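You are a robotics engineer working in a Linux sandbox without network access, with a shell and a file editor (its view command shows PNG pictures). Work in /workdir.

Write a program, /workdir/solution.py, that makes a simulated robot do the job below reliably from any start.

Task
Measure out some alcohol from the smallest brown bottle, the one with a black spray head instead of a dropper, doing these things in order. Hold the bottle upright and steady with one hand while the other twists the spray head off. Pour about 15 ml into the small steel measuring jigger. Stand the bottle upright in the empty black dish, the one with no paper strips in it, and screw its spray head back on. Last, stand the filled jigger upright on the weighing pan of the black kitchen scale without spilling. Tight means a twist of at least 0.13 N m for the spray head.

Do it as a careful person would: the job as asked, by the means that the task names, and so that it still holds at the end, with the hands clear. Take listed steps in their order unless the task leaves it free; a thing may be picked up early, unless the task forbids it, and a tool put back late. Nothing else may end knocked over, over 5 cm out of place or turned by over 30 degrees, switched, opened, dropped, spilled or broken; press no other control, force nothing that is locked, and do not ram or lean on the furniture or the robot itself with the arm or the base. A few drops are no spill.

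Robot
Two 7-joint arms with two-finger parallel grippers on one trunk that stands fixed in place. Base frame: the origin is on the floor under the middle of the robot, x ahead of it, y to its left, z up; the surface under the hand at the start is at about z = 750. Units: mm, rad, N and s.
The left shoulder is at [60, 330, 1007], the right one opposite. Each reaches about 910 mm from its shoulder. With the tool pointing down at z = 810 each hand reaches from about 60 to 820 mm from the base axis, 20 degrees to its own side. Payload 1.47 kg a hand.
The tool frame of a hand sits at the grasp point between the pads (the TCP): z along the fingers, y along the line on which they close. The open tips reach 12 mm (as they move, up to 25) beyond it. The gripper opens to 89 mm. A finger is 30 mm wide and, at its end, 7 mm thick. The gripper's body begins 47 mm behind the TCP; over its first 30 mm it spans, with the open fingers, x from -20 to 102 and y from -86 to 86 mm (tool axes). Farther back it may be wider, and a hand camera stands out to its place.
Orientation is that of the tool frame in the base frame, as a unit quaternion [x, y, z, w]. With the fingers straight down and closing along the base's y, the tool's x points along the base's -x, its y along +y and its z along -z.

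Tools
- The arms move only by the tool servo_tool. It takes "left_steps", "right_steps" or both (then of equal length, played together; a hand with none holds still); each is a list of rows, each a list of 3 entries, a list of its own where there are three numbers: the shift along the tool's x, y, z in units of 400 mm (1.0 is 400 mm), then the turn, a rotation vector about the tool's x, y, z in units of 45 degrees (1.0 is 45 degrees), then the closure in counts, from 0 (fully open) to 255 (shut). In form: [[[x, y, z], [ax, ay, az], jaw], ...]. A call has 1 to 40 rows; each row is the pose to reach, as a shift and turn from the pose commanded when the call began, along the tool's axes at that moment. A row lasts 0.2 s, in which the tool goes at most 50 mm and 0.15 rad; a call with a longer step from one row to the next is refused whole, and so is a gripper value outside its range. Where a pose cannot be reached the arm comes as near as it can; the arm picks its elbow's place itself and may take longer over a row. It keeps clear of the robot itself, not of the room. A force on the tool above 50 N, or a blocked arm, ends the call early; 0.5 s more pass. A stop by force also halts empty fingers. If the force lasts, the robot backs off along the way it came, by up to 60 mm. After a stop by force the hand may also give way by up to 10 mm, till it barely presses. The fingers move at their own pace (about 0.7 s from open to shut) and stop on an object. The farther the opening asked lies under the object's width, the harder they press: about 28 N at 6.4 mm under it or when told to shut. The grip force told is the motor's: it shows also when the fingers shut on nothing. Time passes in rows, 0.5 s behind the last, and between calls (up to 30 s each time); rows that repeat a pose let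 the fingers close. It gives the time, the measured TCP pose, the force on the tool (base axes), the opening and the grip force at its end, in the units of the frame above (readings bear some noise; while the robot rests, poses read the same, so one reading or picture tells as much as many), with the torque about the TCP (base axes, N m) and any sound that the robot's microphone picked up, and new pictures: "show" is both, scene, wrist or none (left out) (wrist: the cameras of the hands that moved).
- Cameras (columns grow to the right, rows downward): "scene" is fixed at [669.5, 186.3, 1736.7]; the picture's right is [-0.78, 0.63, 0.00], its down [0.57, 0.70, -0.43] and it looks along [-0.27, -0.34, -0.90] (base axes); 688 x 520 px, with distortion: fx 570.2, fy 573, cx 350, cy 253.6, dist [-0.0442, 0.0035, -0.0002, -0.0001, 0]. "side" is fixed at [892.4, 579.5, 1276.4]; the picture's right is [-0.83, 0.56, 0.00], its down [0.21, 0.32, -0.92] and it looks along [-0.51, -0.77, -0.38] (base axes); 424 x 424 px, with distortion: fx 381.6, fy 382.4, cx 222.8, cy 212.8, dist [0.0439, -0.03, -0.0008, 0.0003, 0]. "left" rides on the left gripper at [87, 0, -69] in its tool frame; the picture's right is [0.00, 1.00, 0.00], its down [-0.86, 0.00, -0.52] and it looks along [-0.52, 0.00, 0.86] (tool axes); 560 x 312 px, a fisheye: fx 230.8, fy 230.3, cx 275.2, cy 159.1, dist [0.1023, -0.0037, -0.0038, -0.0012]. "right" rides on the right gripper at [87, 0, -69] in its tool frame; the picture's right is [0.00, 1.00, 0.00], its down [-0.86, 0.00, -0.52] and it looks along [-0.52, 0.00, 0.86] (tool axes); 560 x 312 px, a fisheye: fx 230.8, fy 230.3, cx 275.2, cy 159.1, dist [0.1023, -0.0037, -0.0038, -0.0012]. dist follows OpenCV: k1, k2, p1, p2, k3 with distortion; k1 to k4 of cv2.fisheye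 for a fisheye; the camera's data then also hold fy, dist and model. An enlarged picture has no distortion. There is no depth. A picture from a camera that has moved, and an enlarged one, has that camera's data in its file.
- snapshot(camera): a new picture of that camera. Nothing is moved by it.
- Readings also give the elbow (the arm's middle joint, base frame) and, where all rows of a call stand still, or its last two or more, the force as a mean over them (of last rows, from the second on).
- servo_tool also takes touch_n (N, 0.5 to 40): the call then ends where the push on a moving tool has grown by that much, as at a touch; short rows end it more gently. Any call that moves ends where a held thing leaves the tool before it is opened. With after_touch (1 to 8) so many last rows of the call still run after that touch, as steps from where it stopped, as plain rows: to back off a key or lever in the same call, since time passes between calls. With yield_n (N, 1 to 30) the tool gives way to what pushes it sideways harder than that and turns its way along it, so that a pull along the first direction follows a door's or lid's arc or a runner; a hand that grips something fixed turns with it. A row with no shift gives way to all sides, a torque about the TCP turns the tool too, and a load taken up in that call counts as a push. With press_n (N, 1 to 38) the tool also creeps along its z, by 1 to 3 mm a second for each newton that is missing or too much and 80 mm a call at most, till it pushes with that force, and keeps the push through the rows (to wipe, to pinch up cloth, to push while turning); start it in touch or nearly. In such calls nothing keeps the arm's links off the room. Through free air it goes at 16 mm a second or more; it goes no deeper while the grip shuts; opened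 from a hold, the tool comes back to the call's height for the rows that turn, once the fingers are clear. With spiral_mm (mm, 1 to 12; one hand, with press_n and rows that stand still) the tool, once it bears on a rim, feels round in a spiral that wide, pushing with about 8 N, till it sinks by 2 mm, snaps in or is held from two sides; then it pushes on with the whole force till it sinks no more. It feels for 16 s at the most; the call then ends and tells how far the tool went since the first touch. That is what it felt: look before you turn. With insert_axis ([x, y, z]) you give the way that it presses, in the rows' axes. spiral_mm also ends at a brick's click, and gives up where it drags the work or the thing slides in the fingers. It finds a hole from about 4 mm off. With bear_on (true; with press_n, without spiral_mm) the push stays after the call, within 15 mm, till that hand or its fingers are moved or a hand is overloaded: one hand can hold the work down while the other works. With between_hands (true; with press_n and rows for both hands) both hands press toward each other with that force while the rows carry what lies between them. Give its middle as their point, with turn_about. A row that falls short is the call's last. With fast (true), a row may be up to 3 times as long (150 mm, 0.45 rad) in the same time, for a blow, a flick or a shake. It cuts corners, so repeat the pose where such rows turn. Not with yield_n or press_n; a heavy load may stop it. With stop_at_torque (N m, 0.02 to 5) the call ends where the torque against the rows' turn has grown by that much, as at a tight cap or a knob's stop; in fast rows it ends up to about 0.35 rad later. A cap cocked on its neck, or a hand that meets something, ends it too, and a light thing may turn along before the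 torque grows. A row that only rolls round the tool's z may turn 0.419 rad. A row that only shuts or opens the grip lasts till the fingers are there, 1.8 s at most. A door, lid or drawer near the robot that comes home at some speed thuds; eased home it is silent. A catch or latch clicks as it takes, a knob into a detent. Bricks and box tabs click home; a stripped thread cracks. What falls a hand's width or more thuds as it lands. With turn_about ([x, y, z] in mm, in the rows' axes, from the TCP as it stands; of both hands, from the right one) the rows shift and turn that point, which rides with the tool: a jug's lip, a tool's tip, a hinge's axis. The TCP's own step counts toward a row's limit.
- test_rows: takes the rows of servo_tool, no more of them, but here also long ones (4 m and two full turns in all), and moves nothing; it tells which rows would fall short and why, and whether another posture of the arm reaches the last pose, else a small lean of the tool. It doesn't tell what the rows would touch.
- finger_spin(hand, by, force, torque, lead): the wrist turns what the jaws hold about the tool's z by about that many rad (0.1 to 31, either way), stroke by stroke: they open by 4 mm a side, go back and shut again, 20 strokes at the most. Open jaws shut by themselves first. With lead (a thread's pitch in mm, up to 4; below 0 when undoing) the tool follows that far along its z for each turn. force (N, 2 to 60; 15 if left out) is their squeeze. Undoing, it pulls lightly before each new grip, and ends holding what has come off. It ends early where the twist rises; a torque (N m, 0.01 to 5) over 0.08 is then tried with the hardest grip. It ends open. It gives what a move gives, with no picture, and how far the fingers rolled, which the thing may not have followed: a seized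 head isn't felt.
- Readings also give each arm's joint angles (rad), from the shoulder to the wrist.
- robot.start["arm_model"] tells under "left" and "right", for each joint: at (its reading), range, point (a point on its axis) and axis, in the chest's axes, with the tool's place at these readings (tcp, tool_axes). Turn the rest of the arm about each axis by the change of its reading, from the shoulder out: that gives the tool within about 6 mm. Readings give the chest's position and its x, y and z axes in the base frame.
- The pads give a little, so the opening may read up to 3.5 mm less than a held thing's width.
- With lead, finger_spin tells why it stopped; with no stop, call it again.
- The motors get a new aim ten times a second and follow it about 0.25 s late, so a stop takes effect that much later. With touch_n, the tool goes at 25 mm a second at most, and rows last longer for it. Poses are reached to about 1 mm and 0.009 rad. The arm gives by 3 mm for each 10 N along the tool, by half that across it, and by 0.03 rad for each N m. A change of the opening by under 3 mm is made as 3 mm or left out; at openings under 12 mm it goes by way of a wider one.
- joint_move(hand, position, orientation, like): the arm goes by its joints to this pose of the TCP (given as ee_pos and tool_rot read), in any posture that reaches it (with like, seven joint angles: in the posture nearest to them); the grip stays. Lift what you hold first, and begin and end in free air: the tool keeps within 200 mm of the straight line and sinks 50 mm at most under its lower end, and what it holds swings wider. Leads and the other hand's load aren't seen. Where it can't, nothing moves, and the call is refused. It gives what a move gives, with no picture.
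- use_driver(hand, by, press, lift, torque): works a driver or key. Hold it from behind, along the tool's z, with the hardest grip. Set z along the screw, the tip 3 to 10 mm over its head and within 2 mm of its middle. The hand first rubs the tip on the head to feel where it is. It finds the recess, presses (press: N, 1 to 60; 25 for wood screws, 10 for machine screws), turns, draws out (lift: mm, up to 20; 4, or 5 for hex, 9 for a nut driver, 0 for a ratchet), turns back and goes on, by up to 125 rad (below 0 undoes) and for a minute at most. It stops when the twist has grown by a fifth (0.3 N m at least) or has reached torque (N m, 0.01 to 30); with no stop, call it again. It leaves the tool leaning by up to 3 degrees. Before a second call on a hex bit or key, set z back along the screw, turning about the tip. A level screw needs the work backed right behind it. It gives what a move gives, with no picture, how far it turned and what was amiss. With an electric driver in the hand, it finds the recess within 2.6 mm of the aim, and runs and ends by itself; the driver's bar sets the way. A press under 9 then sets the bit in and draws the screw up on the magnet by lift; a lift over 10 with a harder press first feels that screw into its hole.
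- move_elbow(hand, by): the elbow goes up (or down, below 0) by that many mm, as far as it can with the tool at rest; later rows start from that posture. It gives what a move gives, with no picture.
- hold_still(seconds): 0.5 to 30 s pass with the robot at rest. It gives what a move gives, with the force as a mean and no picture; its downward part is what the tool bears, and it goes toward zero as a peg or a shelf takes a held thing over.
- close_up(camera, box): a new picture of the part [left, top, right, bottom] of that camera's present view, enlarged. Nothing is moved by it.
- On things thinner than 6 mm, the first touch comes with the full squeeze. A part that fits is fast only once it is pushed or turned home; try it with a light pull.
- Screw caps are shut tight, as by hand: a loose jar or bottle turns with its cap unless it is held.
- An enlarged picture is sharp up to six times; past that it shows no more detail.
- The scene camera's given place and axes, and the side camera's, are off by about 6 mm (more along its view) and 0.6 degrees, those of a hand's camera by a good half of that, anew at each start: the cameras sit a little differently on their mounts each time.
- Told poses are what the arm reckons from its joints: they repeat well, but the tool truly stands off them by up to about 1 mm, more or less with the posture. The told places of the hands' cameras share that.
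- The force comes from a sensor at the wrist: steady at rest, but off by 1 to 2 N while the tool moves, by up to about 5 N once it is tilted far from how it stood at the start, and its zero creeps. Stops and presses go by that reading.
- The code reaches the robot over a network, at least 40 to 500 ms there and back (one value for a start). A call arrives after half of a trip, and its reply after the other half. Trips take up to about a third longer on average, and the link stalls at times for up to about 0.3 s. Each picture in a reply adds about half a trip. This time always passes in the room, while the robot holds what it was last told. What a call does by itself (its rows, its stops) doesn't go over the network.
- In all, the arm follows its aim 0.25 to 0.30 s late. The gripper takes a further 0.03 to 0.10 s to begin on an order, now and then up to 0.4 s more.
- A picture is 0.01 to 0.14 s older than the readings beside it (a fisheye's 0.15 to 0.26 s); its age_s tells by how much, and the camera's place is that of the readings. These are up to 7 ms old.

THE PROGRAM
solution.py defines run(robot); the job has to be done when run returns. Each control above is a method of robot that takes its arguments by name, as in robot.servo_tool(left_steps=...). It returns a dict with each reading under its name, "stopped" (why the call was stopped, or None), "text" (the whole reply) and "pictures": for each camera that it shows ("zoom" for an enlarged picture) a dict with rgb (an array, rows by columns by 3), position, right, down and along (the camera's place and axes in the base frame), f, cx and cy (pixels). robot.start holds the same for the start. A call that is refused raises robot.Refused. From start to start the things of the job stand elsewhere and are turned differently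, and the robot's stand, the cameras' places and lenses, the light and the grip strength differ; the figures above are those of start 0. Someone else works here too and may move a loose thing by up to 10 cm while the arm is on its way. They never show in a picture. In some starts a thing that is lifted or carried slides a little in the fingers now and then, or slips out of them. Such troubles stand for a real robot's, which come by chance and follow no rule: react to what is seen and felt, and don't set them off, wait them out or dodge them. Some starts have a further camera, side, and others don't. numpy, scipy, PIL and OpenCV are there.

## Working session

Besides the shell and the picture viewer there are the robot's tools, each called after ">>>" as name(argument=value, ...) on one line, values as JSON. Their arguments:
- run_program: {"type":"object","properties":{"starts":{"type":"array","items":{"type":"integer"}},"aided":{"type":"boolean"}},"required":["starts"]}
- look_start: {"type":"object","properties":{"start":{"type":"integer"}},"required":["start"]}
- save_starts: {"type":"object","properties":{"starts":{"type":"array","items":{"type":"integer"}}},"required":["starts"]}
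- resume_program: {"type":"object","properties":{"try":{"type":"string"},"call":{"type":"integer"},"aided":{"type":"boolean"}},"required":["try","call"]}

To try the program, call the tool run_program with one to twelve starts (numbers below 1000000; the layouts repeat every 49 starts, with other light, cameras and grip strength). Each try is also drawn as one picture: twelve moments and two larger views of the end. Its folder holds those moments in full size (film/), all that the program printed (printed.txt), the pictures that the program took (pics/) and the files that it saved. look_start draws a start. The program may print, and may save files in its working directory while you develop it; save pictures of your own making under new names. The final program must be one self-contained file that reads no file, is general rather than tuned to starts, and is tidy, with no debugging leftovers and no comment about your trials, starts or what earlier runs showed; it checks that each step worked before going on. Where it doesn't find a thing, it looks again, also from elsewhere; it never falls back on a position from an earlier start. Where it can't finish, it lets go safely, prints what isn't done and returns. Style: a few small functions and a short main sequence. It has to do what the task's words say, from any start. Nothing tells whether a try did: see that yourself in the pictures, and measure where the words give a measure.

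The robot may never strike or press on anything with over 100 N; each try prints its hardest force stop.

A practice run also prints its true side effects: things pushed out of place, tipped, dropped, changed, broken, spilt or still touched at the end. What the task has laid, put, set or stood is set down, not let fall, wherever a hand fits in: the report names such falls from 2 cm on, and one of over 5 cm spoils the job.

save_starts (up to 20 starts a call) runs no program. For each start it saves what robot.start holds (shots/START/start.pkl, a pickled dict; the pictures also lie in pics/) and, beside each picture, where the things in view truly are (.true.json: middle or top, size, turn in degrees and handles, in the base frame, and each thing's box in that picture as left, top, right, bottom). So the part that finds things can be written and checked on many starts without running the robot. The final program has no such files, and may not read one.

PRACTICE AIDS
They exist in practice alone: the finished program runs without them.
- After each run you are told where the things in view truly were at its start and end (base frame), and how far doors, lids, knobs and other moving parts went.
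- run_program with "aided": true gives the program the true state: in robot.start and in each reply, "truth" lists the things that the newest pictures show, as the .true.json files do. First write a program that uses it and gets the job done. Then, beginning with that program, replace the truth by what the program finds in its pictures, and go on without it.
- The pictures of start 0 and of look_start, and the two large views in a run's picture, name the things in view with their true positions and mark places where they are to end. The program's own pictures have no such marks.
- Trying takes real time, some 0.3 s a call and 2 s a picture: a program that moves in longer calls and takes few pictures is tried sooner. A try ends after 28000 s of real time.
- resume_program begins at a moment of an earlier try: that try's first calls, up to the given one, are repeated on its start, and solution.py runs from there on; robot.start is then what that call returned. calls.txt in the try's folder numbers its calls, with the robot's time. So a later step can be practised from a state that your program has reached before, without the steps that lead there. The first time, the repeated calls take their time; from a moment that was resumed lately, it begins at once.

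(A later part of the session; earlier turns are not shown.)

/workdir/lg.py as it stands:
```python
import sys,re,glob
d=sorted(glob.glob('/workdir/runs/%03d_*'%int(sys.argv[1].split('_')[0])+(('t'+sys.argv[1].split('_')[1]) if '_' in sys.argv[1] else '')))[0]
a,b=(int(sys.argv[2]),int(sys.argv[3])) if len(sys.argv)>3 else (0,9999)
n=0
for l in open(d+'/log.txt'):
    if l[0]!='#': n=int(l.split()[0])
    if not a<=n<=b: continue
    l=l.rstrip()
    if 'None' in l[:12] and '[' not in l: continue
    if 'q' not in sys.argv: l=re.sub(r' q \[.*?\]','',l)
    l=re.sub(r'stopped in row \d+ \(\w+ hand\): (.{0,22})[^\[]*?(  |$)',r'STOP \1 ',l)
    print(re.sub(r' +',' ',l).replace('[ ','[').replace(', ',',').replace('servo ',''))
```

```bash
cd /workdir && ls && cat final.sh && cat build.sh && wc -l src/*.py
```

```text
ana.py
body.py
body_drop.py
body_nudge.py
body_rec.py
build.sh
e1.py
e2.py
e3.py
e55.py
e55b.py
e56.py
e57.py
e58.py
e59.py
ed.py
ev.py
exp.sh
fin.py
final.sh
fj.pkl
fj.py
fj10.py
fj11.py
fj12.py
fj13.py
fj14.py
fj15.py
fj16.py
fj2.py
fj3.pkl
fj3.py
fj4.py
fj5.py
fj6.py
fj7.py
fj8.py
fj9.py
jm.pkl
jm.py
jm2.py
jm3.py
lg.py
lib0.py
lib1.py
log.txt
mont.py
pics
pv.py
runs
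shots
solution.py
solution_076.py
src
src_old29
src_old31
src_old38
src_old44
src_old47
src_old54
src_old63
src_old79
st.py
start0
t1.py
t10.py
t11.py
t12.py
t13.py
t14.py
t15.py
t16.py
t17.py
t18.py
t19.py
t2.py
t20.py
t21.py
t22.py
t23.py
t24.py
t25.py
t26.py
t27.py
t28.py
t29.py
t3.py
t31.py
t32.py
t33.py
t34.py
t35.py
t36.py
t37.py
t38.py
t39.py
t4.py
t40.py
t41.py
t42.py
t43.py
t44.py
t45.py
t46.py
t5.py
t6.py
t7.py
t8.py
t9.py
v
vis.py
cd /workdir; cat src/[a-f]_*.py | grep -v "^ *note(" | python -c "import sys; sys.stdout.write(sys.stdin.read().rstrip()+'\n')" > solution.py
cd /workdir; cat src/[a-z]_*.py > solution.py
  104 src/a_base.py
   77 src/b_chain.py
  208 src/c_vision.py
  191 src/d_arm.py
  127 src/e_scene.py
  507 src/f_job.py
   79 src/z_dev.py
 1293 total
```

```bash
cd /workdir && python ev.py 85 | cut -c1-260
```

```text
94 | slid(0.92,-1.6) 153:LOSS 153:heard 188:search fallen head final 14.17 | pour 78 [9.7, 11.3, 12.4, 13.8] turned 573.38
145 | slid(0.89,-0.3) final 16.06 | pour 79 [10.7, 12.0, 13.8, 15.3] turned 361.76
146 | slid(0.89,-0.3) final 14.92 | pour 79 [10.3, 12.0, 13.4, 14.9] turned 362.16
158 | slid(0.89,-0.3) final 14.17 | pour 78 [9.0, 10.3, 12.4, 13.8] turned 362.19
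160 | slid(0.82,1.0) final 14.92 | pour 79 [9.7, 12.0, 13.1, 14.9] turned 363.28
161 | 22:LOSS 22:heard 29:search fallen jigger 29:search jigger slid(0.91,-1.0) final 14.17 | pour 78 [9.0, 10.7, 12.7, 14.2] turned 361.41
166 | slid(0.88,0.3) final 14.17 | pour 75 [9.7, 11.3, 12.4, 14.5] turned 361.76
169 | 24:LOSS 24:heard 31:search fallen jigger 31:search jigger 36:search fallen jigger 36:search jigger 40:search fallen jigger 40:search jigger 47:search fallen jigger 47:search jigger 52:search fallen jigger 52:search jigger 87:search fallen jigger 87:searc
170 | slid(0.91,-1.3) final 14.17 | pour 78 [10.7, 12.0, 13.1, 14.5] turned 362.19
171 | 26:LOSS 26:heard 33:search fallen jigger 33:search jigger slid(0.90,-0.7) final 13.44 | pour 78 [9.3, 10.3, 12.4, 13.8] turned 362.19
172 | slid(0.83,-1.6) final 15.29 | pour 79 [12.7, 13.4, 14.2, 14.9] turned 363.33
173 | slid(0.85,0.0) final 15.29 | pour 79 [11.3, 11.0, 13.8, 14.9] turned 362.71
```

View /workdir/v/d.png

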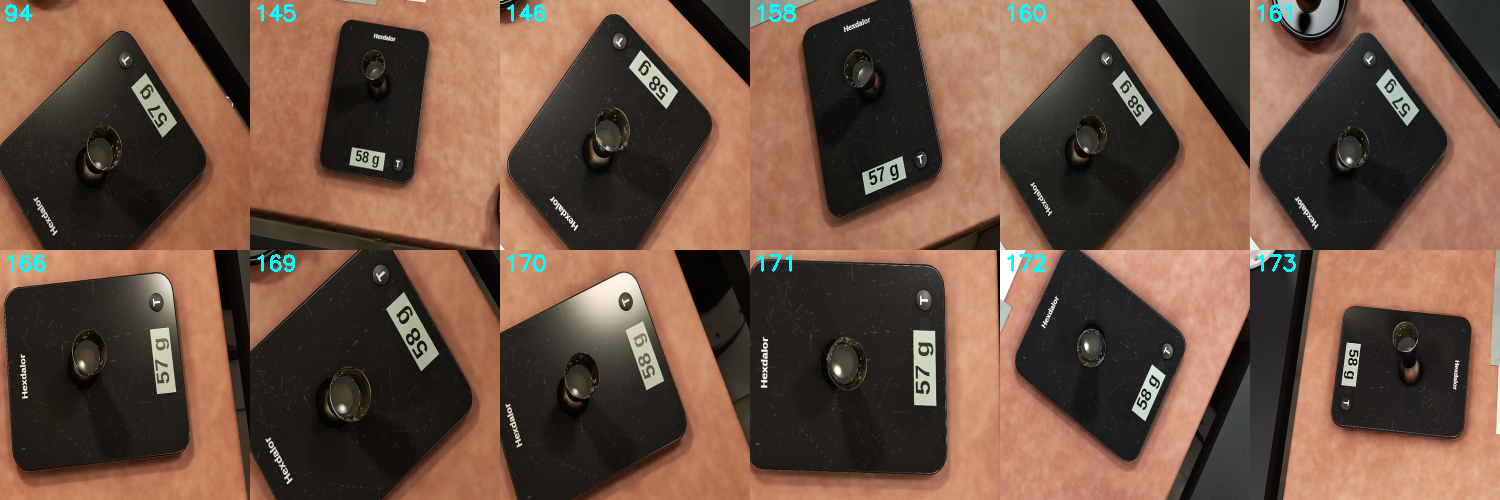

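```bash
cd /workdir && cat src/f_job.py
```

```text
# ---------------------------------------------------------------- taking and setting down

PROBES = [np.array([*(far * pointing(turn, 0)), 0]) for far, count in ((0, 1), (3.5, 6), (7, 9))
          for turn in np.arange(count) * 360 / count]


def put_paths(scene, arm, grip, onto):
    """Trial paths that set a held thing down, and their costs."""
    place = scene.stand(onto)
    heading, cost = scatter(arm.bearing(place), 90, 1)
    keys = [grasp(grip, place, heading, CARRY), *approach(grip, place, heading)[::-1]]
    if isinstance(onto, str):
        keys.insert(0, viewpoint(grip, place, heading))
    return keys, cost + scene.clutter(place, heading) / 2


def plan_grasp(scene, grip, place, arms, onward):
    """Cost, arm, path and posture of the grasp that best suits the paths which onward(arm) gives."""
    plans, half_turns = [], np.random.default_rng(2).integers(-2, 3, 2000)
    for arm in arms:
        lying = {'fallen': (place[3] + 180 * half_turns, 25), 'raise': (place[3] + 360 * (half_turns // 2), 3)}
        heading, cost = scatter(*lying.get(grip.split()[0], (arm.bearing(place), 60)), 3)
        keys, more = onward(arm)
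        cost, path, angles = arm.plan([*approach(grip, place, heading), grasp(grip, place, heading, CARRY), *keys],
                                      scene.obstacles(GRIP[grip].thing), cost + more + scene.clutter(place, heading))
        plans.append((cost, arm, path, angles))
    note('plan', grip, place, [(c, a.side, h[0, 3]) for c, a, h, _ in plans])
    return min(plans, key=lambda plan: plan[0], default=(np.inf, None, None, None))


def take(scene, grip, arms, onward):
    """Grasp a thing, looking at it on the way in. Gives the arm that holds it, or None if it has to be tried anew."""
    kind = GRIP[grip].thing
    planned = scene.places[kind]
    cost, arm, path, angles = plan_grasp(scene, grip, planned, arms, onward)
    if np.isinf(cost):
        raise Unreachable(f'cannot reach the {kind}')
    high, near, heading = *path[:2], path[0, 3]
    scene.other(arm).park()
    if not arm.enter(path, angles):
        return None
    seen = scene.sight(arm, kind)
    if seen:
        arm.move(near)
        seen = scene.sight(arm, kind)
    place = scene.places[kind]
    turned = (place[3] - planned[3] + 180) % 360 - 180
    if seen and distance(place, planned) < 25 and abs(turned) < 15:
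        arm.grip(GRIP[grip].opening)
        arm.move(grasp(grip, place, heading + turned, 20, 60), grasp(grip, place, heading + turned), step=20)
        arm.grip(0)
        if arm.holds(grip):
            return arm
        arm.grip(90)
        arm.move(near, step=20)
    arm.move(high)
    if not seen:
        scene.search(arm, kind, place)


def bring(scene, arm, kind, target, paths):
    """Carry a thing to the start of the best of paths(), and look at the target; gives that path's heading."""
    for _ in range(3):
        keys, extra = paths()
        starts = np.array([arm.pose(key[3] + way) for key, way in zip(keys[0], [-180, 180] * 400)])  # either way round
        cost, path, _ = arm.plan([starts, *(key[:800] for key in keys)], scene.obstacles(kind), extra[:800], free=False)
        note('bring', kind, cost, path[1], path[0, 3])
        if np.isinf(cost):
            raise Failed(f'no way to bring the {kind} where it should go')
        arm.move(*path[:2], step=25, turn=5, slack=60)
        if not isinstance(target, str) or scene.sight(arm, target):
            return path[1, 3]
        scene.search(arm, target, scene.places[target])
    raise Failed(f'cannot keep the {target} in sight')


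def lower(arm, grip, place, heading, *keys):
    """Lower the held thing till it bears; gives how far above its due place that is. It may have slid in the hand."""
    if not arm.move(*keys, grasp(grip, place, heading, -25), step=2, touch_n=3):
        raise Failed(f'the {GRIP[grip].thing} did not come to bear')
    return arm.pose()[2] - grasp(grip, place, heading)[2]


def thread_tube(arm, grip, place, heading):
    """Lower the dip tube into the neck, till the collar bears. Its tip is bent aside, so it may take a few tries."""
    up = 100
    for offset in PROBES:
        arm.move(grasp(grip, place + offset, heading, up + 12), step=15)
        up = lower(arm, grip, place, heading, grasp(grip, place + offset, heading, 50), grasp(grip, place, heading, 30))
        if up < 45:
            return up
        arm.shift(UP * 12)
    raise Failed('the dip tube does not go into the bottle')


def set_down(scene, arm, grip, onto, tries=2):
    """Bring the held thing to where it is to go and stand it there."""
    kind = GRIP[grip].thing
    heading = bring(scene, arm, kind, onto, lambda: put_paths(scene, arm, grip, onto))
    place = scene.stand(onto)
    arm.move(grasp(grip, place, heading, CARRY), step=25)
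    if grip == 'head':
        thread_tube(arm, grip, place, heading)
        return place
    arm.move(grasp(grip, place, heading, 45), step=15)
    up = lower(arm, grip, place, heading)
    if tries > 1 and isinstance(onto, str) and not -3 < up < 20:  # the target may have been moved meanwhile
        arm.shift(UP * (CARRY - up), step=8)
        return set_down(scene, arm, grip, onto, tries - 1)
    if up > 6:
        lower(arm, grip, place, heading)
    scene.places[kind] = place
    return place


def let_go(scene, arm, grip, place):
    """Open the hand and draw back; tells whether the thing is then seen where it was put."""
    high, near, _ = approach(grip, place, arm.pose()[3])
    arm.grip(GRIP[grip].opening)
    arm.move(near, step=20)
    arm.grip(90)
    seen = grip == 'head' or scene.sight(arm, GRIP[grip].thing)
    arm.move(high)
    return seen


def draw_back(arm):
    """Open the hand and get it clear of what may be next to it."""
    pose = arm.pose()
    arm.grip(60)
    back = pose + [*(30 * UP - 70 * pointing(*pose[3:])), 0, 0]
    arm.move(back, [*back[:2], TABLE + 260, *pose[3:]], step=20, slack=80)
    arm.grip(90)


def pick_up(scene, kind, onto):
    """Take a thing for the next leg of its way. Gives the arm that has it, if any, how to set it down and where.

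    One that has fallen is raised on the way, or first fetched nearer. An empty jigger that is too wide where its
    waist should be stands upside down, and is first laid on its side.
    """
    def take_for(grip, held, target):
        return take(scene, grip, scene.arms, lambda arm: put_paths(scene, arm, held, target)), held, target

    if kind in scene.places:
        arm, held, target = take_for(kind, kind, onto)
        upside_down = arm and kind == 'jigger' and not isinstance(onto, str) and arm.read('opening') > 32.5
        return arm, 'raise jigger' if upside_down else held, target
    with suppress(Unreachable):
        return take_for('raise ' + kind, kind, onto)
    return take_for('fallen ' + kind, 'fallen ' + kind, min(scene.free_spots()[:3], key=lambda spot: spot[0]))


def carry(scene, kind, onto):
    """Stand a thing elsewhere, and fetch it again if it slips or falls over; gives the arm that did it."""
    for _ in range(12):
        arm, held, target = pick_up(scene, kind, onto)
        if not arm:
            continue
        for form in (kind, 'fallen ' + kind):
            scene.places.pop(form, None)
        try:
            arm.shift(UP * CARRY, step=8)
            place = set_down(scene, arm, held, target)
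        except Slipped:
            draw_back(arm)
            scene.search(arm, GRIP[held].thing, arm.pose())
            continue
        if not let_go(scene, arm, held, place):
            scene.search(arm, GRIP[held].thing, place)
        elif held == kind:
            return arm
    raise Failed(f'could not carry the {kind}')


# ---------------------------------------------------------------- the steps of the job

def twist_path(place, heading):
    return [grasp('twist', place, heading + turn, up) for turn, up in ((0, 150), (STROKE, 0), (-STROKE, 0), (0, 150))]


def come_over(twister, place, heading):
    """Bring the hand over the bottle. It takes its posture off to the side, so as not to swing into the other arm."""
    keys = twist_path(place, heading)
    twister.travel([*(keys[0][:3] + twister.home[:3]) / 2, *keys[0][3:]], *keys)
    twister.move(keys[0], step=25)


def holders(scene, spot):
    """The hands that may hold the bottle, because the other one reaches its head at this spot and in the dish."""
    return [scene.other(arm) for arm in scene.arms
            if all(np.isfinite(arm.plan(twist_path(place, scatter(arm.bearing(place), 180, 4, 200)[0]))[0])
                   for place in (spot, scene.stand('dish')))]


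def pour_paths(scene, arm):
    """Trial paths that pour into the jigger and go on to the dish, and their costs."""
    jigger = scene.places['jigger']
    heading, cost = scatter(arm.bearing(jigger), 60, 5)
    keys, more = put_paths(scene, arm, 'bottle', 'dish')
    tilts = [pouring(jigger, heading, tilt) for tilt in (60, 75, 100, 60, 45, 0)]
    return [viewpoint('bottle', jigger, heading), poised(jigger, heading), *tilts, *keys], cost + more


def place_bottle(scene):
    """Stand the shut bottle on the free spot that best suits the steps to come."""
    spots = scene.free_spots('bottle')
    costs = [plan_grasp(scene, 'bottle', spot, holders(scene, spot), lambda arm: pour_paths(scene, arm))[0]
             for spot in spots]
    carry(scene, 'bottle', spots[np.argmin(costs + 0.15 * np.arange(len(spots)))])


def hold_bottle(scene, arm=None):
    """Take hold of the standing bottle so that it can be poured from; gives the hand that has it."""
    for _ in range(6):
        if 'bottle' not in scene.places:
            raise Unreachable('the bottle has fallen over')
        arms = [arm] if arm else holders(scene, scene.places['bottle'])
        if holder := take(scene, 'bottle', arms, lambda arm: pour_paths(scene, arm)):
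            return holder
    raise Unreachable('could not take hold of the bottle')


def lay_out(scene):
    """Bring the jigger and the bottle to where both hands can work on them; gives the hand that holds the bottle."""
    try:
        carry(scene, 'jigger', scene.free_spots('jigger')[0])
    except Unreachable:  # the bottle may be in the way
        place_bottle(scene)
        carry(scene, 'jigger', scene.free_spots('jigger')[0])
    for _ in range(3):
        place_bottle(scene)
        with suppress(Unreachable):
            return hold_bottle(scene)
    raise Failed('found no place where one hand can hold the bottle and the other its head')


def grip_head(twister, place, heading, up):
    """Grip the spray head from above where it sits on the bottle; tells whether it is there."""
    twister.grip(40)
    twister.move(grasp('twist', place, heading, 40), step=15)
    twister.move(grasp('twist', place, heading, up), step=4, touch_n=8)
    twister.grip(0)
    return twister.holds('twist')


def roll(twister, place, heading, up, **feel):
    """Turn the hand about its own axis, wherever that has settled, to this heading and height."""
    return twister.move(grasp('twist', [*twister.pose()[:2], place[2]], heading, up), **feel)


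def next_stroke(twister, place, heading, up):
    twister.grip(32)
    roll(twister, place, heading, up)
    twister.grip(0)
    if not twister.holds('twist'):
        raise Failed('lost the grip on the spray head')


def unscrew(scene, holder):
    """Twist the spray head till it gives to a light pull, lift it out and wait with it at the side."""
    twister, heading, place = scene.other(holder), holder.pose()[3], scene.places['bottle']
    come_over(twister, place, heading)
    if not grip_head(twister, place, heading - STROKE, 0):
        raise Failed('missed the spray head')
    for stroke in range(1, 13):
        try:
            roll(twister, place, heading + STROKE, 0.7 * stroke)
            if stroke > 4:
                before = twister.pose()[2]
                twister.shift(UP * 12, step=1.5, touch_n=3)
                if twister.pose()[2] > before + 4:
                    twister.move(grasp('twist', place, heading, 30), grasp('twist', place, heading, 150), step=10)
                    break
            next_stroke(twister, place, heading - STROKE, 0.7 * stroke)
        except Slipped:
            if not grip_head(twister, place, heading - STROKE, 4):
                draw_back(twister)
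                break
    else:
        raise Failed('the spray head does not come off')
    twister.park()


def has_slid(holder):
    """Tells whether the open bottle's neck is seen lower in the hand than it should be."""
    due, tcp = grasp('bottle', np.zeros(3), 0), holder.read('ee_pos')
    turn = frame(due) @ holder.tool().T
    view = holder.zoom(tcp + (70 * UP - due[:3]) @ turn, 35)
    view.eye, view.axes = due[:3] + turn @ (view.eye - tcp), view.axes @ turn.T
    score, foot = fit(NECK, view, -18 * UP, [0, 2, 22], [1, 0.3])
    note('slid', score, foot, pictures=[view])
    return score > 0.5 and foot[2] < -6


def pour(scene, holder):
    """Tilt the bottle little by little over the jigger, till the level in it is right.

    Tells whether it did. It leaves off if the jigger is gone or the bottle is seen or felt to have slid in the hand.
    """
    heading = bring(scene, holder, 'bottle', 'jigger', lambda: pour_paths(scene, holder))
    holder.move(poised(scene.places['jigger'], heading), step=25, turn=5)
    if has_slid(holder) or not scene.sight(holder, 'jigger'):
        holder.move(viewpoint('bottle', scene.places['jigger'], heading), step=25, turn=5)
        return False
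    jigger, tilt, volume, free = scene.places['jigger'], 57, 0, holder.read('ft_force')[2]
    while volume < 13.5 and tilt < 110:
        tilt += 1 if volume else 2
        holder.move(pouring(jigger, heading, tilt), step=15, turn=2)
        if holder.read('ft_force')[2] > free + 2.5:  # it bears on the rim
            break
        volume = measure(holder, jigger)
        note('pour', tilt, volume)
        if volume > 12.3:  # stop the flow, and see what has run in by then
            holder.move(pouring(jigger, heading, tilt - 8))
            holder.stay()
            volume = measure(holder, jigger)
            note('pour', tilt - 8, volume)
    holder.move(*(pouring(jigger, heading, back) for back in (60, 45, 0)))
    return volume >= 13.5 or tilt >= 110


def decant(scene, holder):
    """Pour from the open bottle and stand it in the dish. One that slides in the hand is stood and taken anew."""
    poured = False
    for _ in range(4):
        spot = scene.places.pop('bottle')
        try:
            holder.shift(UP * CARRY, step=8)
            poured = poured or pour(scene, holder)
            place = set_down(scene, holder, 'bottle', 'dish' if poured else spot)
            if poured:
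                return
            let_go(scene, holder, 'bottle', place)
        except Slipped:
            draw_back(holder)
            scene.search(holder, 'bottle', holder.pose())
        hold_bottle(scene, holder)
    raise Failed('the bottle does not stay in the hand')


def steady(holder, place):
    """Let the bottle settle upright between the fingers, and hold it again."""
    holder.grip(54)
    holder.move(grasp('bottle', place, holder.pose()[3]), step=15)
    holder.grip(0)
    if not holder.holds('bottle'):
        raise Failed('lost hold of the bottle')


def find_neck(holder, place):
    """The fingers centre the bottle sideways; how deep it lies in them shows only where the neck stands out."""
    view = holder.zoom(place[:3] + UP * 80, 25)
    ahead, aside = np.c_[pointing(holder.pose()[3] + np.array([0, 90]), 0), [0, 0]]
    places = place + grid(0, [4, 1.25], 0.25).reshape(-1, 2) @ [ahead, aside]
    scores = match(NECK, [view], places, 0.5)
    note('neck', 'bottle', scores.max(), places[scores.argmax()], place, pictures=[view])
    return places[scores.argmax()] if scores.max() > 0.6 else place


def seat_collar(twister, place, heading):
    """Feel round the neck's rim; tells whether the collar sank onto the thread."""
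    seat = grasp('twist', place, heading, 6)[2]
    for offset in PROBES[1:7:2]:
        rim = twister.pose()[2]
        if rim > seat:
            twister.stay(press_n=5, spiral_mm=3)
        if twister.pose()[2] < max(rim - 5, seat):
            return True
        twister.shift(UP * 8)
        twister.move(grasp('twist', place + offset, heading, 22), step=5)
        lower(twister, 'twist', place + offset, heading)
    return False


def tighten(twister, place, heading):
    """Screw the seated head on; tells whether it got tight."""
    turned = 0
    for _ in range(12):
        up = twister.pose()[2] - grasp('twist', place, heading)[2]
        tight = roll(twister, place, heading - STROKE, up - 0.5, turn=4, stop_at_torque=0.3)
        turned += heading + STROKE - twister.pose(heading)[3]
        note('turned', turned, tight)
        if tight and turned > 200:
            return True
        if tight:  # too soon, so it is cocked and has to be backed off
            next_stroke(twister, place, heading - STROKE, 1.5)
            roll(twister, place, heading + STROKE, 1.5)
        else:
            next_stroke(twister, place, heading + STROKE, 1.5)
    return False


def step_aside(scene, holder, place):
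    """Leave the open bottle standing by itself, and get both hands out of the way."""
    scene.other(holder).park()
    let_go(scene, holder, 'bottle', place)
    holder.park()
    scene.places['bottle'] = place


def step_in(scene, holder, place, shunned):
    """Take hold of the bottle again, if it can be from none of the shunned headings."""
    heading, cost = scatter(holder.bearing(place), 90, 7, 800)
    for other in shunned:
        cost += 3 * (np.abs(heading - other) < 25)
    for _ in range(5):
        least, path, angles = holder.plan(approach('bottle', place, heading), scene.obstacles('bottle'),
                                          cost + scene.clutter(place, heading))
        if np.isfinite(least) and holder.enter(path, angles):
            holder.move(path[1])
            return steady(holder, place)
    raise Failed('cannot get back to the bottle')


def screw_on(twister, place, heading):
    """Put the head on the neck unless it is there, and screw it down. Tells whether it was found, and got tight."""
    held = tight = False
    with suppress(Slipped):
        if twister.loaded():
            held = thread_tube(twister, 'twist', place, heading + STROKE) < 15 and twister.holds('twist')
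    held = held or grip_head(twister, place, heading + STROKE, 3)
    with suppress(Slipped):
        tight = held and seat_collar(twister, place, heading + STROKE) and tighten(twister, place, heading)
    twister.grip(45)
    twister.move(grasp('twist', place, twister.pose()[3], 150))
    twister.grip(90)
    twister.park()
    return held, tight


def close_bottle(scene, holder):
    """Screw the spray head back on the bottle and leave that standing. A head that has dropped is fetched."""
    steady(holder, scene.places['bottle'])
    twister, place, shunned = scene.other(holder), find_neck(holder, scene.places['bottle']), []
    for _ in range(5):
        heading = holder.pose()[3]
        try:
            come_over(twister, place, heading)
        except Slipped:
            continue
        except Unreachable:  # the bottle has to be held from another side
            shunned.append(heading)
            step_aside(scene, holder, place)
            step_in(scene, holder, place, shunned)
            continue
        found, tight = screw_on(twister, place, heading)
        if tight:
            if not let_go(scene, holder, 'bottle', place):
                print('The shut bottle was let go in the dish, but is not seen standing there.')
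            return
        if not found:
            step_aside(scene, holder, place)
            scene.search(twister, 'head', twister.read('lost_at'))
            carry(scene, 'head', place)
            twister.park()
            step_in(scene, holder, place, shunned)
        else:
            steady(holder, place)
    raise Failed('the spray head does not get tight')


def weigh(scene):
    """Stand the jigger on the scale, and check what is in it."""
    arm = carry(scene, 'jigger', 'scale')
    volume = measure(arm, scene.places['jigger'])
    note('final', volume)
    if abs(volume - 15) > 3:
        raise Failed(f'the jigger holds about {volume:.0f} ml')


def give_up(scene, arm):
    """Set down what the hand holds, if it can be on a free spot, and get clear."""
    for grip in ('bottle', 'jigger'):
        with suppress(Failed):
            if arm.holds(grip) and arm.pose()[2] > TABLE + 70:
                arm.shift(UP * 40)
                set_down(scene, arm, grip, scene.free_spots(grip)[0])
    with suppress(Failed):
        if arm.pose()[2] > TABLE + 200:
            arm.park()
        if arm.loaded():
            arm.shift(UP * (TABLE - arm.pose()[2]), step=4, touch_n=3)
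    with suppress(Failed):
        if arm.pose()[2] < TABLE + 200:
            draw_back(arm)
        arm.park()


def run(robot):
    scene = Scene(robot)
    undone = ['twisting the spray head off', 'pouring and standing the bottle in the dish',
              'screwing the spray head on', 'standing 15 ml on the scale']
    try:
        scene.survey()
        holder = lay_out(scene)
        for step in (unscrew, decant, close_bottle):
            step(scene, holder)
            undone.pop(0)
        weigh(scene)
        for arm in scene.arms:
            arm.park()
    except Failed as reason:
        note('FAILED', str(reason))
        print(f'Not done: {"; ".join(undone)} ({reason}).')
        for arm in sorted(scene.arms, key=lambda arm: -arm.pose()[2]):
            give_up(scene, arm)
```

```bash
cd /workdir && python lg.py 85_169 20 100 q | cut -c1-220
```

```text
20 33.9 l [743.2 4. 788. -14.7 30. ] F [0. -0.1 0.2] Tz 0.0 w 60.0 q [0.4 0.9 0. 1.4 -2.5 0.3 2.5]
21 35.3 l [743.1 3.9 788.3 -14.8 30. ] F [-0.2 -0.2 0.1] Tz 0.0 w 30.8 q [0.4 0.9 0. 1.4 -2.5 0.3 2.5] jigger[748,3,750,0,14]
22 39.7 l [743.4 4.4 927.9 -14.8 30.2] F [-0.2 -0.3 -0.5] Tz 0.02 w 30.8 q [0.5 0.7 -0.2 1.4 -2. 0. 2.2] jigger[748,3,887,3,14]
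# bring jigger 0.12 [515.8 -70.9 928.5 11.5 30. ] -14.78 | true [748,3,887,3,14]
24 42.9 l [517.1 -68.8 927.5 11.5 29.9] F [0.3 -0.2 0.1] Tz 0.01 w 16.5 q [1. 0.4 -0.1 2. -1.4 0.9 2.2] STOP the held thing left th jigger[697,-52,746,90,92]
25 44.3 l [517. -68.9 927.4 11.3 29.9] F [-0.2 -0.1 0.4] Tz -0.03 w 60.0 q [1. 0.4 -0.1 2. -1.4 0.9 2.2]
26 46.3 l [457.5 -81.4 1010.5 11.8 29.9] F [-0.1 -0.2 0.1] Tz -0.02 w 60.0 q [1.1 0.2 0. 2. -1.2 1.1 2. ]
27 47.8 l [457.6 -81.3 1010.4 11.8 29.9] F [-0.2 -0.1 0.1] Tz -0.02 w 88.8 q [1.1 0.2 0. 2. -1.2 1.1 2. ]
28 49.8 l joint [343.2 -68.6 980. -35.5 52.5] F [0.1 -0.1 0.4] Tz -0.01 w 88.8 q [1.1 -0.3 -0.2 2.5 -0.8 0.4 1. ]
30 51.5 l joint [397.4 22.4 980. -29.1 69. ] F [-0.4 0. 0.2] Tz 0.01 w 88.8 q [1.2 -0.3 -0.4 2.4 -0.3 0.7 0.5]
# rough fallen jigger (0.57 [367.6 32.7 -30. ]) (0.55 [331.6 -27.3 -30. ]) (0.38 [445.6 86.7 54. ]) (0.35 [625.6 -69.3 -138. ]) | true [697,-52,746,90,92] v13
# rough jigger | true [697,-52,746,90,92] v14
# fine fallen jigger 0.06 [596.8 -45.3 750. -278.4] | true [697,-52,746,90,92] v15
33 64.7 l joint [265.5 -97.3 980. -51.1 69. ] F [0. 0.3 0.2] Tz -0.01 w 88.8 q [1.4 -0.2 -0.3 2.4 -0.3 0.7 0.4]
35 66.8 l joint [285. 11.4 980.6 -46.4 77. ] F [-0.4 0. -0.1] Tz 0.0 w 88.8 q [1.4 -0.5 -0.4 2.5 -0.3 0.9 0.4]
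# rough fallen jigger (0.71 [187.6 -117.3 90. ]) (0.65 [187.6 -225.3 90. ]) (0.55 [379.6 26.7 -48. ]) | true [697,-52,746,90,92] v16
# rough jigger | true [697,-52,746,90,92] v17
37 77.0 l joint [377.2 -190.9 980. -53.5 53.9] F [-0.2 -0.1 0. ] Tz 0.01 w 88.8 q [1.4 0.1 -0.4 2.1 -0. 0.3 0.1]
39 78.6 l joint [420.6 -122.6 980.3 -45.5 72.4] F [-0.4 0.1 0. ] Tz 0.01 w 88.8 q [1.3 0.2 -0.4 1.9 0.1 0.8 0.1]
# rough fallen jigger (0.49 [625.6 -285.3 -6. ]) (0.49 [547.6 -279.3 -6. ]) (0.38 [625.6 -69.3 30. ]) | true [697,-52,746,90,92] v18
# rough jigger | true [697,-52,746,90,92] v19
# fine fallen jigger 0.06 [589.6 -276.3 750. -177. ] | true [697,-52,746,90,92] v20
# fine fallen jigger 0.17 [523.6 -255.3 750. 91.8] | true [697,-52,746,90,92] v21
# fine fallen jigger 0.38 [656.8 -48.3 750. 0.6] | true [697,-52,746,90,92] v22
44 94.9 l joint [441.6 13.8 980.2 -45.2 79.3] F [-0.2 0.1 0.1] Tz 0.0 w 88.8 q [1.2 -0.1 -0.5 2.1 -0. 0.9 -0.1]
46 96.2 l joint [438.4 150.5 979.7 -30.9 79.5] F [-0.2 0.1 0.2] Tz 0.0 w 88.8 q [1. -0.4 -0.5 2.4 -0.2 0.9 0.1]
# rough fallen jigger (0.61 [331.6 -15.3 96. ]) (0.59 [463.6 200.7 90. ]) (0.56 [463.6 152.7 -90. ]) (0.55 [349.6 110.7 -180. ]) (0.55 [349.6 110.7 180. ]) (0.51 [523.6 236.7 90. ]) | true [697,-52,746,90,92] v23
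# rough jigger (0.39 [461.6 116.7 0. ]) (0.37 [465.6 212.7 0. ]) | true [697,-52,746,90,92] v24
# fine fallen jigger 0.23 [523.6 242.7 750. 90. ] | true [697,-52,746,90,92] v25
49 108.4 l joint [498.1 -70.8 979.8 -37.2 53.9] F [-0.5 -0.4 0. ] Tz 0.04 w 88.8 q [1.1 0.1 -0.4 2.2 -0.1 0.2 0.2]
51 109.9 l joint [486.5 51.5 979.7 -27.6 53.6] F [0.1 -0.2 0. ] Tz 0.0 w 88.8 q [1. -0.2 -0.5 2.5 -0.5 0.3 0.5]
# rough fallen jigger (0.76 [685.6 -51.3 0. ]) (0.66 [733.6 -219.3 -60. ]) (0.53 [763.6 86.7 54. ]) (0.46 [745.6 32.7 90. ]) | true [697,-52,746,90,92] v26
# rough jigger (0.59 [743.6 -169.3 0. ]) (0.51 [735.6 -97.3 0. ]) | true [697,-52,746,90,92] v27
# fine fallen jigger 0.57 [683.8 -53.1 750. 1.2] | true [697,-52,746,90,92] v28
# plan raise jigger [683.8 -53.1 750. 1.2] ((inf left 358.71) (inf right 358.71)) | true [697,-52,746,90,92]
# plan fallen jigger [683.8 -53.1 750. 1.2] ((0.21 left -7.37) (0.40 right -4.31)) | true [697,-52,746,90,92]
54 123.8 l joint [645.6 -46.9 1014.9 -7.2 50. ] F [-0.3 -0.1 0.2] Tz -0.01 w 88.8 q [1. 0.4 -0.4 1.7 -0.3 0.5 0.8]
# fine fallen jigger 0.67 [685.6 -54.3 750. 1.2] | true [697,-52,746,90,92] v29
57 129.1 l [627.1 -47.4 878.4 -7.7 50.2] F [-0.1 -0.1 0.2] Tz -0.02 w 88.8 q [1.1 0.6 -0.5 1.9 -0.4 0.2 1. ]
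# fine fallen jigger 0.64 [686.8 -53.1 750. 1.2] | true [697,-52,746,90,92] v30
59 133.2 l [627. -47.2 878.2 -7.7 50.2] F [-0.2 -0.1 0.1] Tz -0.01 w 80.0 q [1.1 0.6 -0.5 1.9 -0.4 0.2 1. ]
60 135.2 l [687.3 -52.8 779. -7.4 49.8] F [-0.3 0.1 0.4] Tz -0.03 w 80.0 q [0.9 0.9 -0.4 1.6 -0.4 0.1 1. ]
61 137.1 l [687.2 -52.9 779.2 -7.4 49.8] F [-0.3 0. 0.4] Tz -0.03 w 31.5 q [0.9 0.9 -0.4 1.6 -0.4 0.1 1. ] bottle[721,-110,750,0,-67] jigger[697,-55,745,90,86] head[721,-110,760,0,-67]
62 141.5 l [686.8 -52.8 919.3 -7.4 49.8] F [-0.1 0. -0.1] Tz -0.02 w 31.5 q [0.9 0.6 -0.4 1.6 -0.4 0.3 0.8] jigger[697,-54,885,90,86]
# bring fallen jigger 0.06 [500. -130. 919. -5.7 50. ] -7.44 | true [697,-54,885,90,86]
64 144.8 l [499.9 -130.4 919. -5.7 49.9] F [-0.4 0. -0.1] Tz -0.02 w 31.5 q [1.4 0.4 -0.6 1.9 -0.6 0.4 1.4] jigger[510,-132,885,91,88]
65 145.8 l [500.3 -130.4 919. -5.7 49.9] F [-0.4 -0.1 -0.1] Tz -0.02 w 31.5 q [1.4 0.4 -0.6 1.9 -0.6 0.4 1.4] jigger[510,-132,885,91,87]
66 148.0 l [499.9 -129.3 824.7 -5.7 50. ] F [-0.2 -0.1 -0.1] Tz -0.01 w 31.5 q [1.4 0.6 -0.6 1.9 -0.7 0.3 1.5] jigger[510,-131,790,91,88]
67 153.7 l [500.4 -130.1 779.2 -5.6 49.9] F [-0.5 -0.1 0.8] Tz -0.01 w 31.5 q [1.5 0.8 -0.7 1.9 -0.7 0.2 1.6] STOP the force on the tool jigger[511,-131,745,91,87]
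68 155.2 l [499.8 -129.7 779.2 -5.6 50.1] F [-0.4 -0.1 0.3] Tz -0.01 w 80.5 q [1.5 0.8 -0.7 1.9 -0.7 0.2 1.6] jigger[510,-131,746,90,86]
69 157.2 l [442.1 -125.3 877.7 -5.6 49.9] F [-0.2 0. 0.2] Tz -0.02 w 80.0 q [1.7 0.4 -0.7 2.1 -0.7 0.4 1.6]
70 158.4 l [442.1 -125.3 877.7 -5.6 49.9] F [-0.2 0. 0.4] Tz -0.01 w 88.8 q [1.7 0.4 -0.7 2.1 -0.7 0.4 1.6]
# fine fallen jigger 0.66 [501.2 -131.2 750. -4.8] | true [510,-131,746,90,86] v31
72 162.1 l [462.6 -125.9 1015.8 -5.6 49.9] F [-0.4 -0.2 0.3] Tz 0.0 w 88.8 q [1.6 0.2 -0.7 1.9 -0.6 0.7 1.3]
# plan raise jigger [501.2 -131.2 750. -4.8] ((inf left 352.71) (0.20 right -4.76)) | true [510,-131,746,90,86]
73 166.8 l joint [439.8 519.6 1100.3 -40.1 64.7] F [-0.1 0. 0.1] Tz 0.0 w 88.8 q [0.7 -0.8 -1. 2. -0.3 1.3 -0.9]
74 169.9 r joint [533.7 -134. 1023.4 -4.6 120. ] F [0.2 -0.3 0.3] Tz -0.02 w 88.8 q [0.6 0.7 -0.6 1. 0.5 2.1 0.2]
# fine fallen jigger 0.53 [503. -131.2 750. -4.8] | true [510,-131,746,90,86] v32
77 174.3 r [547.5 -135.3 888.1 -5.1 119.9] F [-0.1 -0.1 0.7] Tz -0.01 w 88.8 q [0.7 0.8 -0.6 1.3 0.5 1.7 0.2]
# fine fallen jigger 0.50 [516.2 -130. 750. -184.8] | true [510,-131,746,90,86] v33
79 178.9 r [534.7 -134.2 1022.5 -4.6 120.1] F [-0.1 -0.2 0.2] Tz -0.01 w 88.8 q [0.6 0.7 -0.6 1. 0.5 2.1 0.2]
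# plan raise jigger [516.2 -130. 750. -184.8] ((0.43 left -185.32) (0.36 right 174.12)) | true [510,-131,746,90,86]
80 183.8 r joint [483.2 -126.5 1022.5 174.4 120. ] F [0.1 -0.3 0.5] Tz 0.01 w 88.8 q [1. -0.3 -0.4 2.3 -0.7 0.8 -2.1]
# fine fallen jigger 0.45 [499.4 -128.2 750. -5.4] | true [510,-131,746,90,86] v34
83 187.9 r [484.4 -126.8 1022.4 173.7 120. ] F [0.3 0.1 0.1] Tz -0.01 w 88.8 q [1. -0.3 -0.4 2.3 -0.7 0.8 -2. ]
84 191.0 r joint [486.7 -212.8 979.5 23.7 77.3] F [0. 0. 0.1] Tz -0.01 w 88.8 q [0.6 -0.3 -0.3 2.3 -0.1 0.8 -0.1]
86 192.9 r joint [473.7 -92.6 979.5 36. 72.5] F [0.1 0.2 -0.2] Tz 0.0 w 88.8 q [0.7 -0.2 -0.2 2.3 -0. 0.7 -0.1]
# rough fallen jigger (0.83 [516.2 -130. 174. ]) (0.63 [348.2 26. -126. ]) (0.50 [684.2 -286. 0. ]) (0.46 [354.2 -40. 12. ]) (0.41 [570.2 -280. 180. ]) | true [510,-131,746,90,86] v35
# rough jigger (0.42 [680.2 -158. 0. ]) (0.35 [376.2 -42. 0. ]) | true [510,-131,746,90,86] v36
# fine fallen jigger 0.66 [501.2 -130. 750. -4.8] | true [510,-131,746,90,86] v37
# plan raise jigger [501.2 -130. 750. -4.8] ((inf left 352.71) (0.13 right -5.19)) | true [510,-131,746,90,86]
89 209.8 r joint [533.6 -133. 1022.5 -5.2 119.7] F [0.2 0.1 0.3] Tz 0.0 w 88.8 q [0.5 0.6 -0.4 1. 0.4 2. 0.3]
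# fine fallen jigger 0.52 [503. -131.2 750. -4.2] | true [510,-131,746,90,86] v38
92 214.3 r [547.7 -134.5 889.1 -5.2 120.3] F [0.3 0.2 0.5] Tz 0.02 w 88.8 q [0.5 0.7 -0.3 1.3 0.4 1.7 0.2]
# fine fallen jigger 0.56 [503.6 -130. 750. -4.2] | true [510,-131,746,90,86] v39
94 218.3 r [547.8 -134.5 889.2 -5.2 120.2] F [0.3 0.1 0.5] Tz 0.01 w 56.0 q [0.5 0.7 -0.3 1.3 0.4 1.7 0.2]
95 220.3 r [505.7 -130.2 780.4 -4.6 120.2] F [0.3 0. 0.2] Tz 0.0 w 56.0 q [0.6 0.7 -0.3 1.6 0.4 1.4 0.2]
96 221.7 r [505.6 -130. 780.5 -4.6 120.2] F [0.3 0. 0.6] Tz -0.01 w 32.5 q [0.6 0.7 -0.3 1.6 0.4 1.4 0.2] jigger[510,-131,745,90,87]
97 226.1 r [505.6 -130.4 920.8 -4.6 120.2] F [0.2 -0.2 -0.3] Tz -0.01 w 32.5 q [0.6 0.5 -0.4 1.5 0.3 1.7 0.3] jigger[510,-131,885,91,87]
# bring jigger 0.06 [518.4 -74. 928.5 68.6 30. ] -4.61 | true [510,-131,885,91,87]
99 232.7 r [518.1 -73.6 928.3 68.5 29.8] F [0.3 -0.1 -0.1] Tz 0.04 w 32.5 q [0.8 0. -0.5 2.4 1.7 0.8 -2.3] jigger[522,-63,890,0,83]
100 233.7 r [519.3 -74.2 928.3 68.5 29.9] F [0.4 -0.2 -0.3] Tz 0.05 w 32.5 q [0.8 0. -0.5 2.4 1.7 0.8 -2.3] jigger[523,-64,890,0,83]
```

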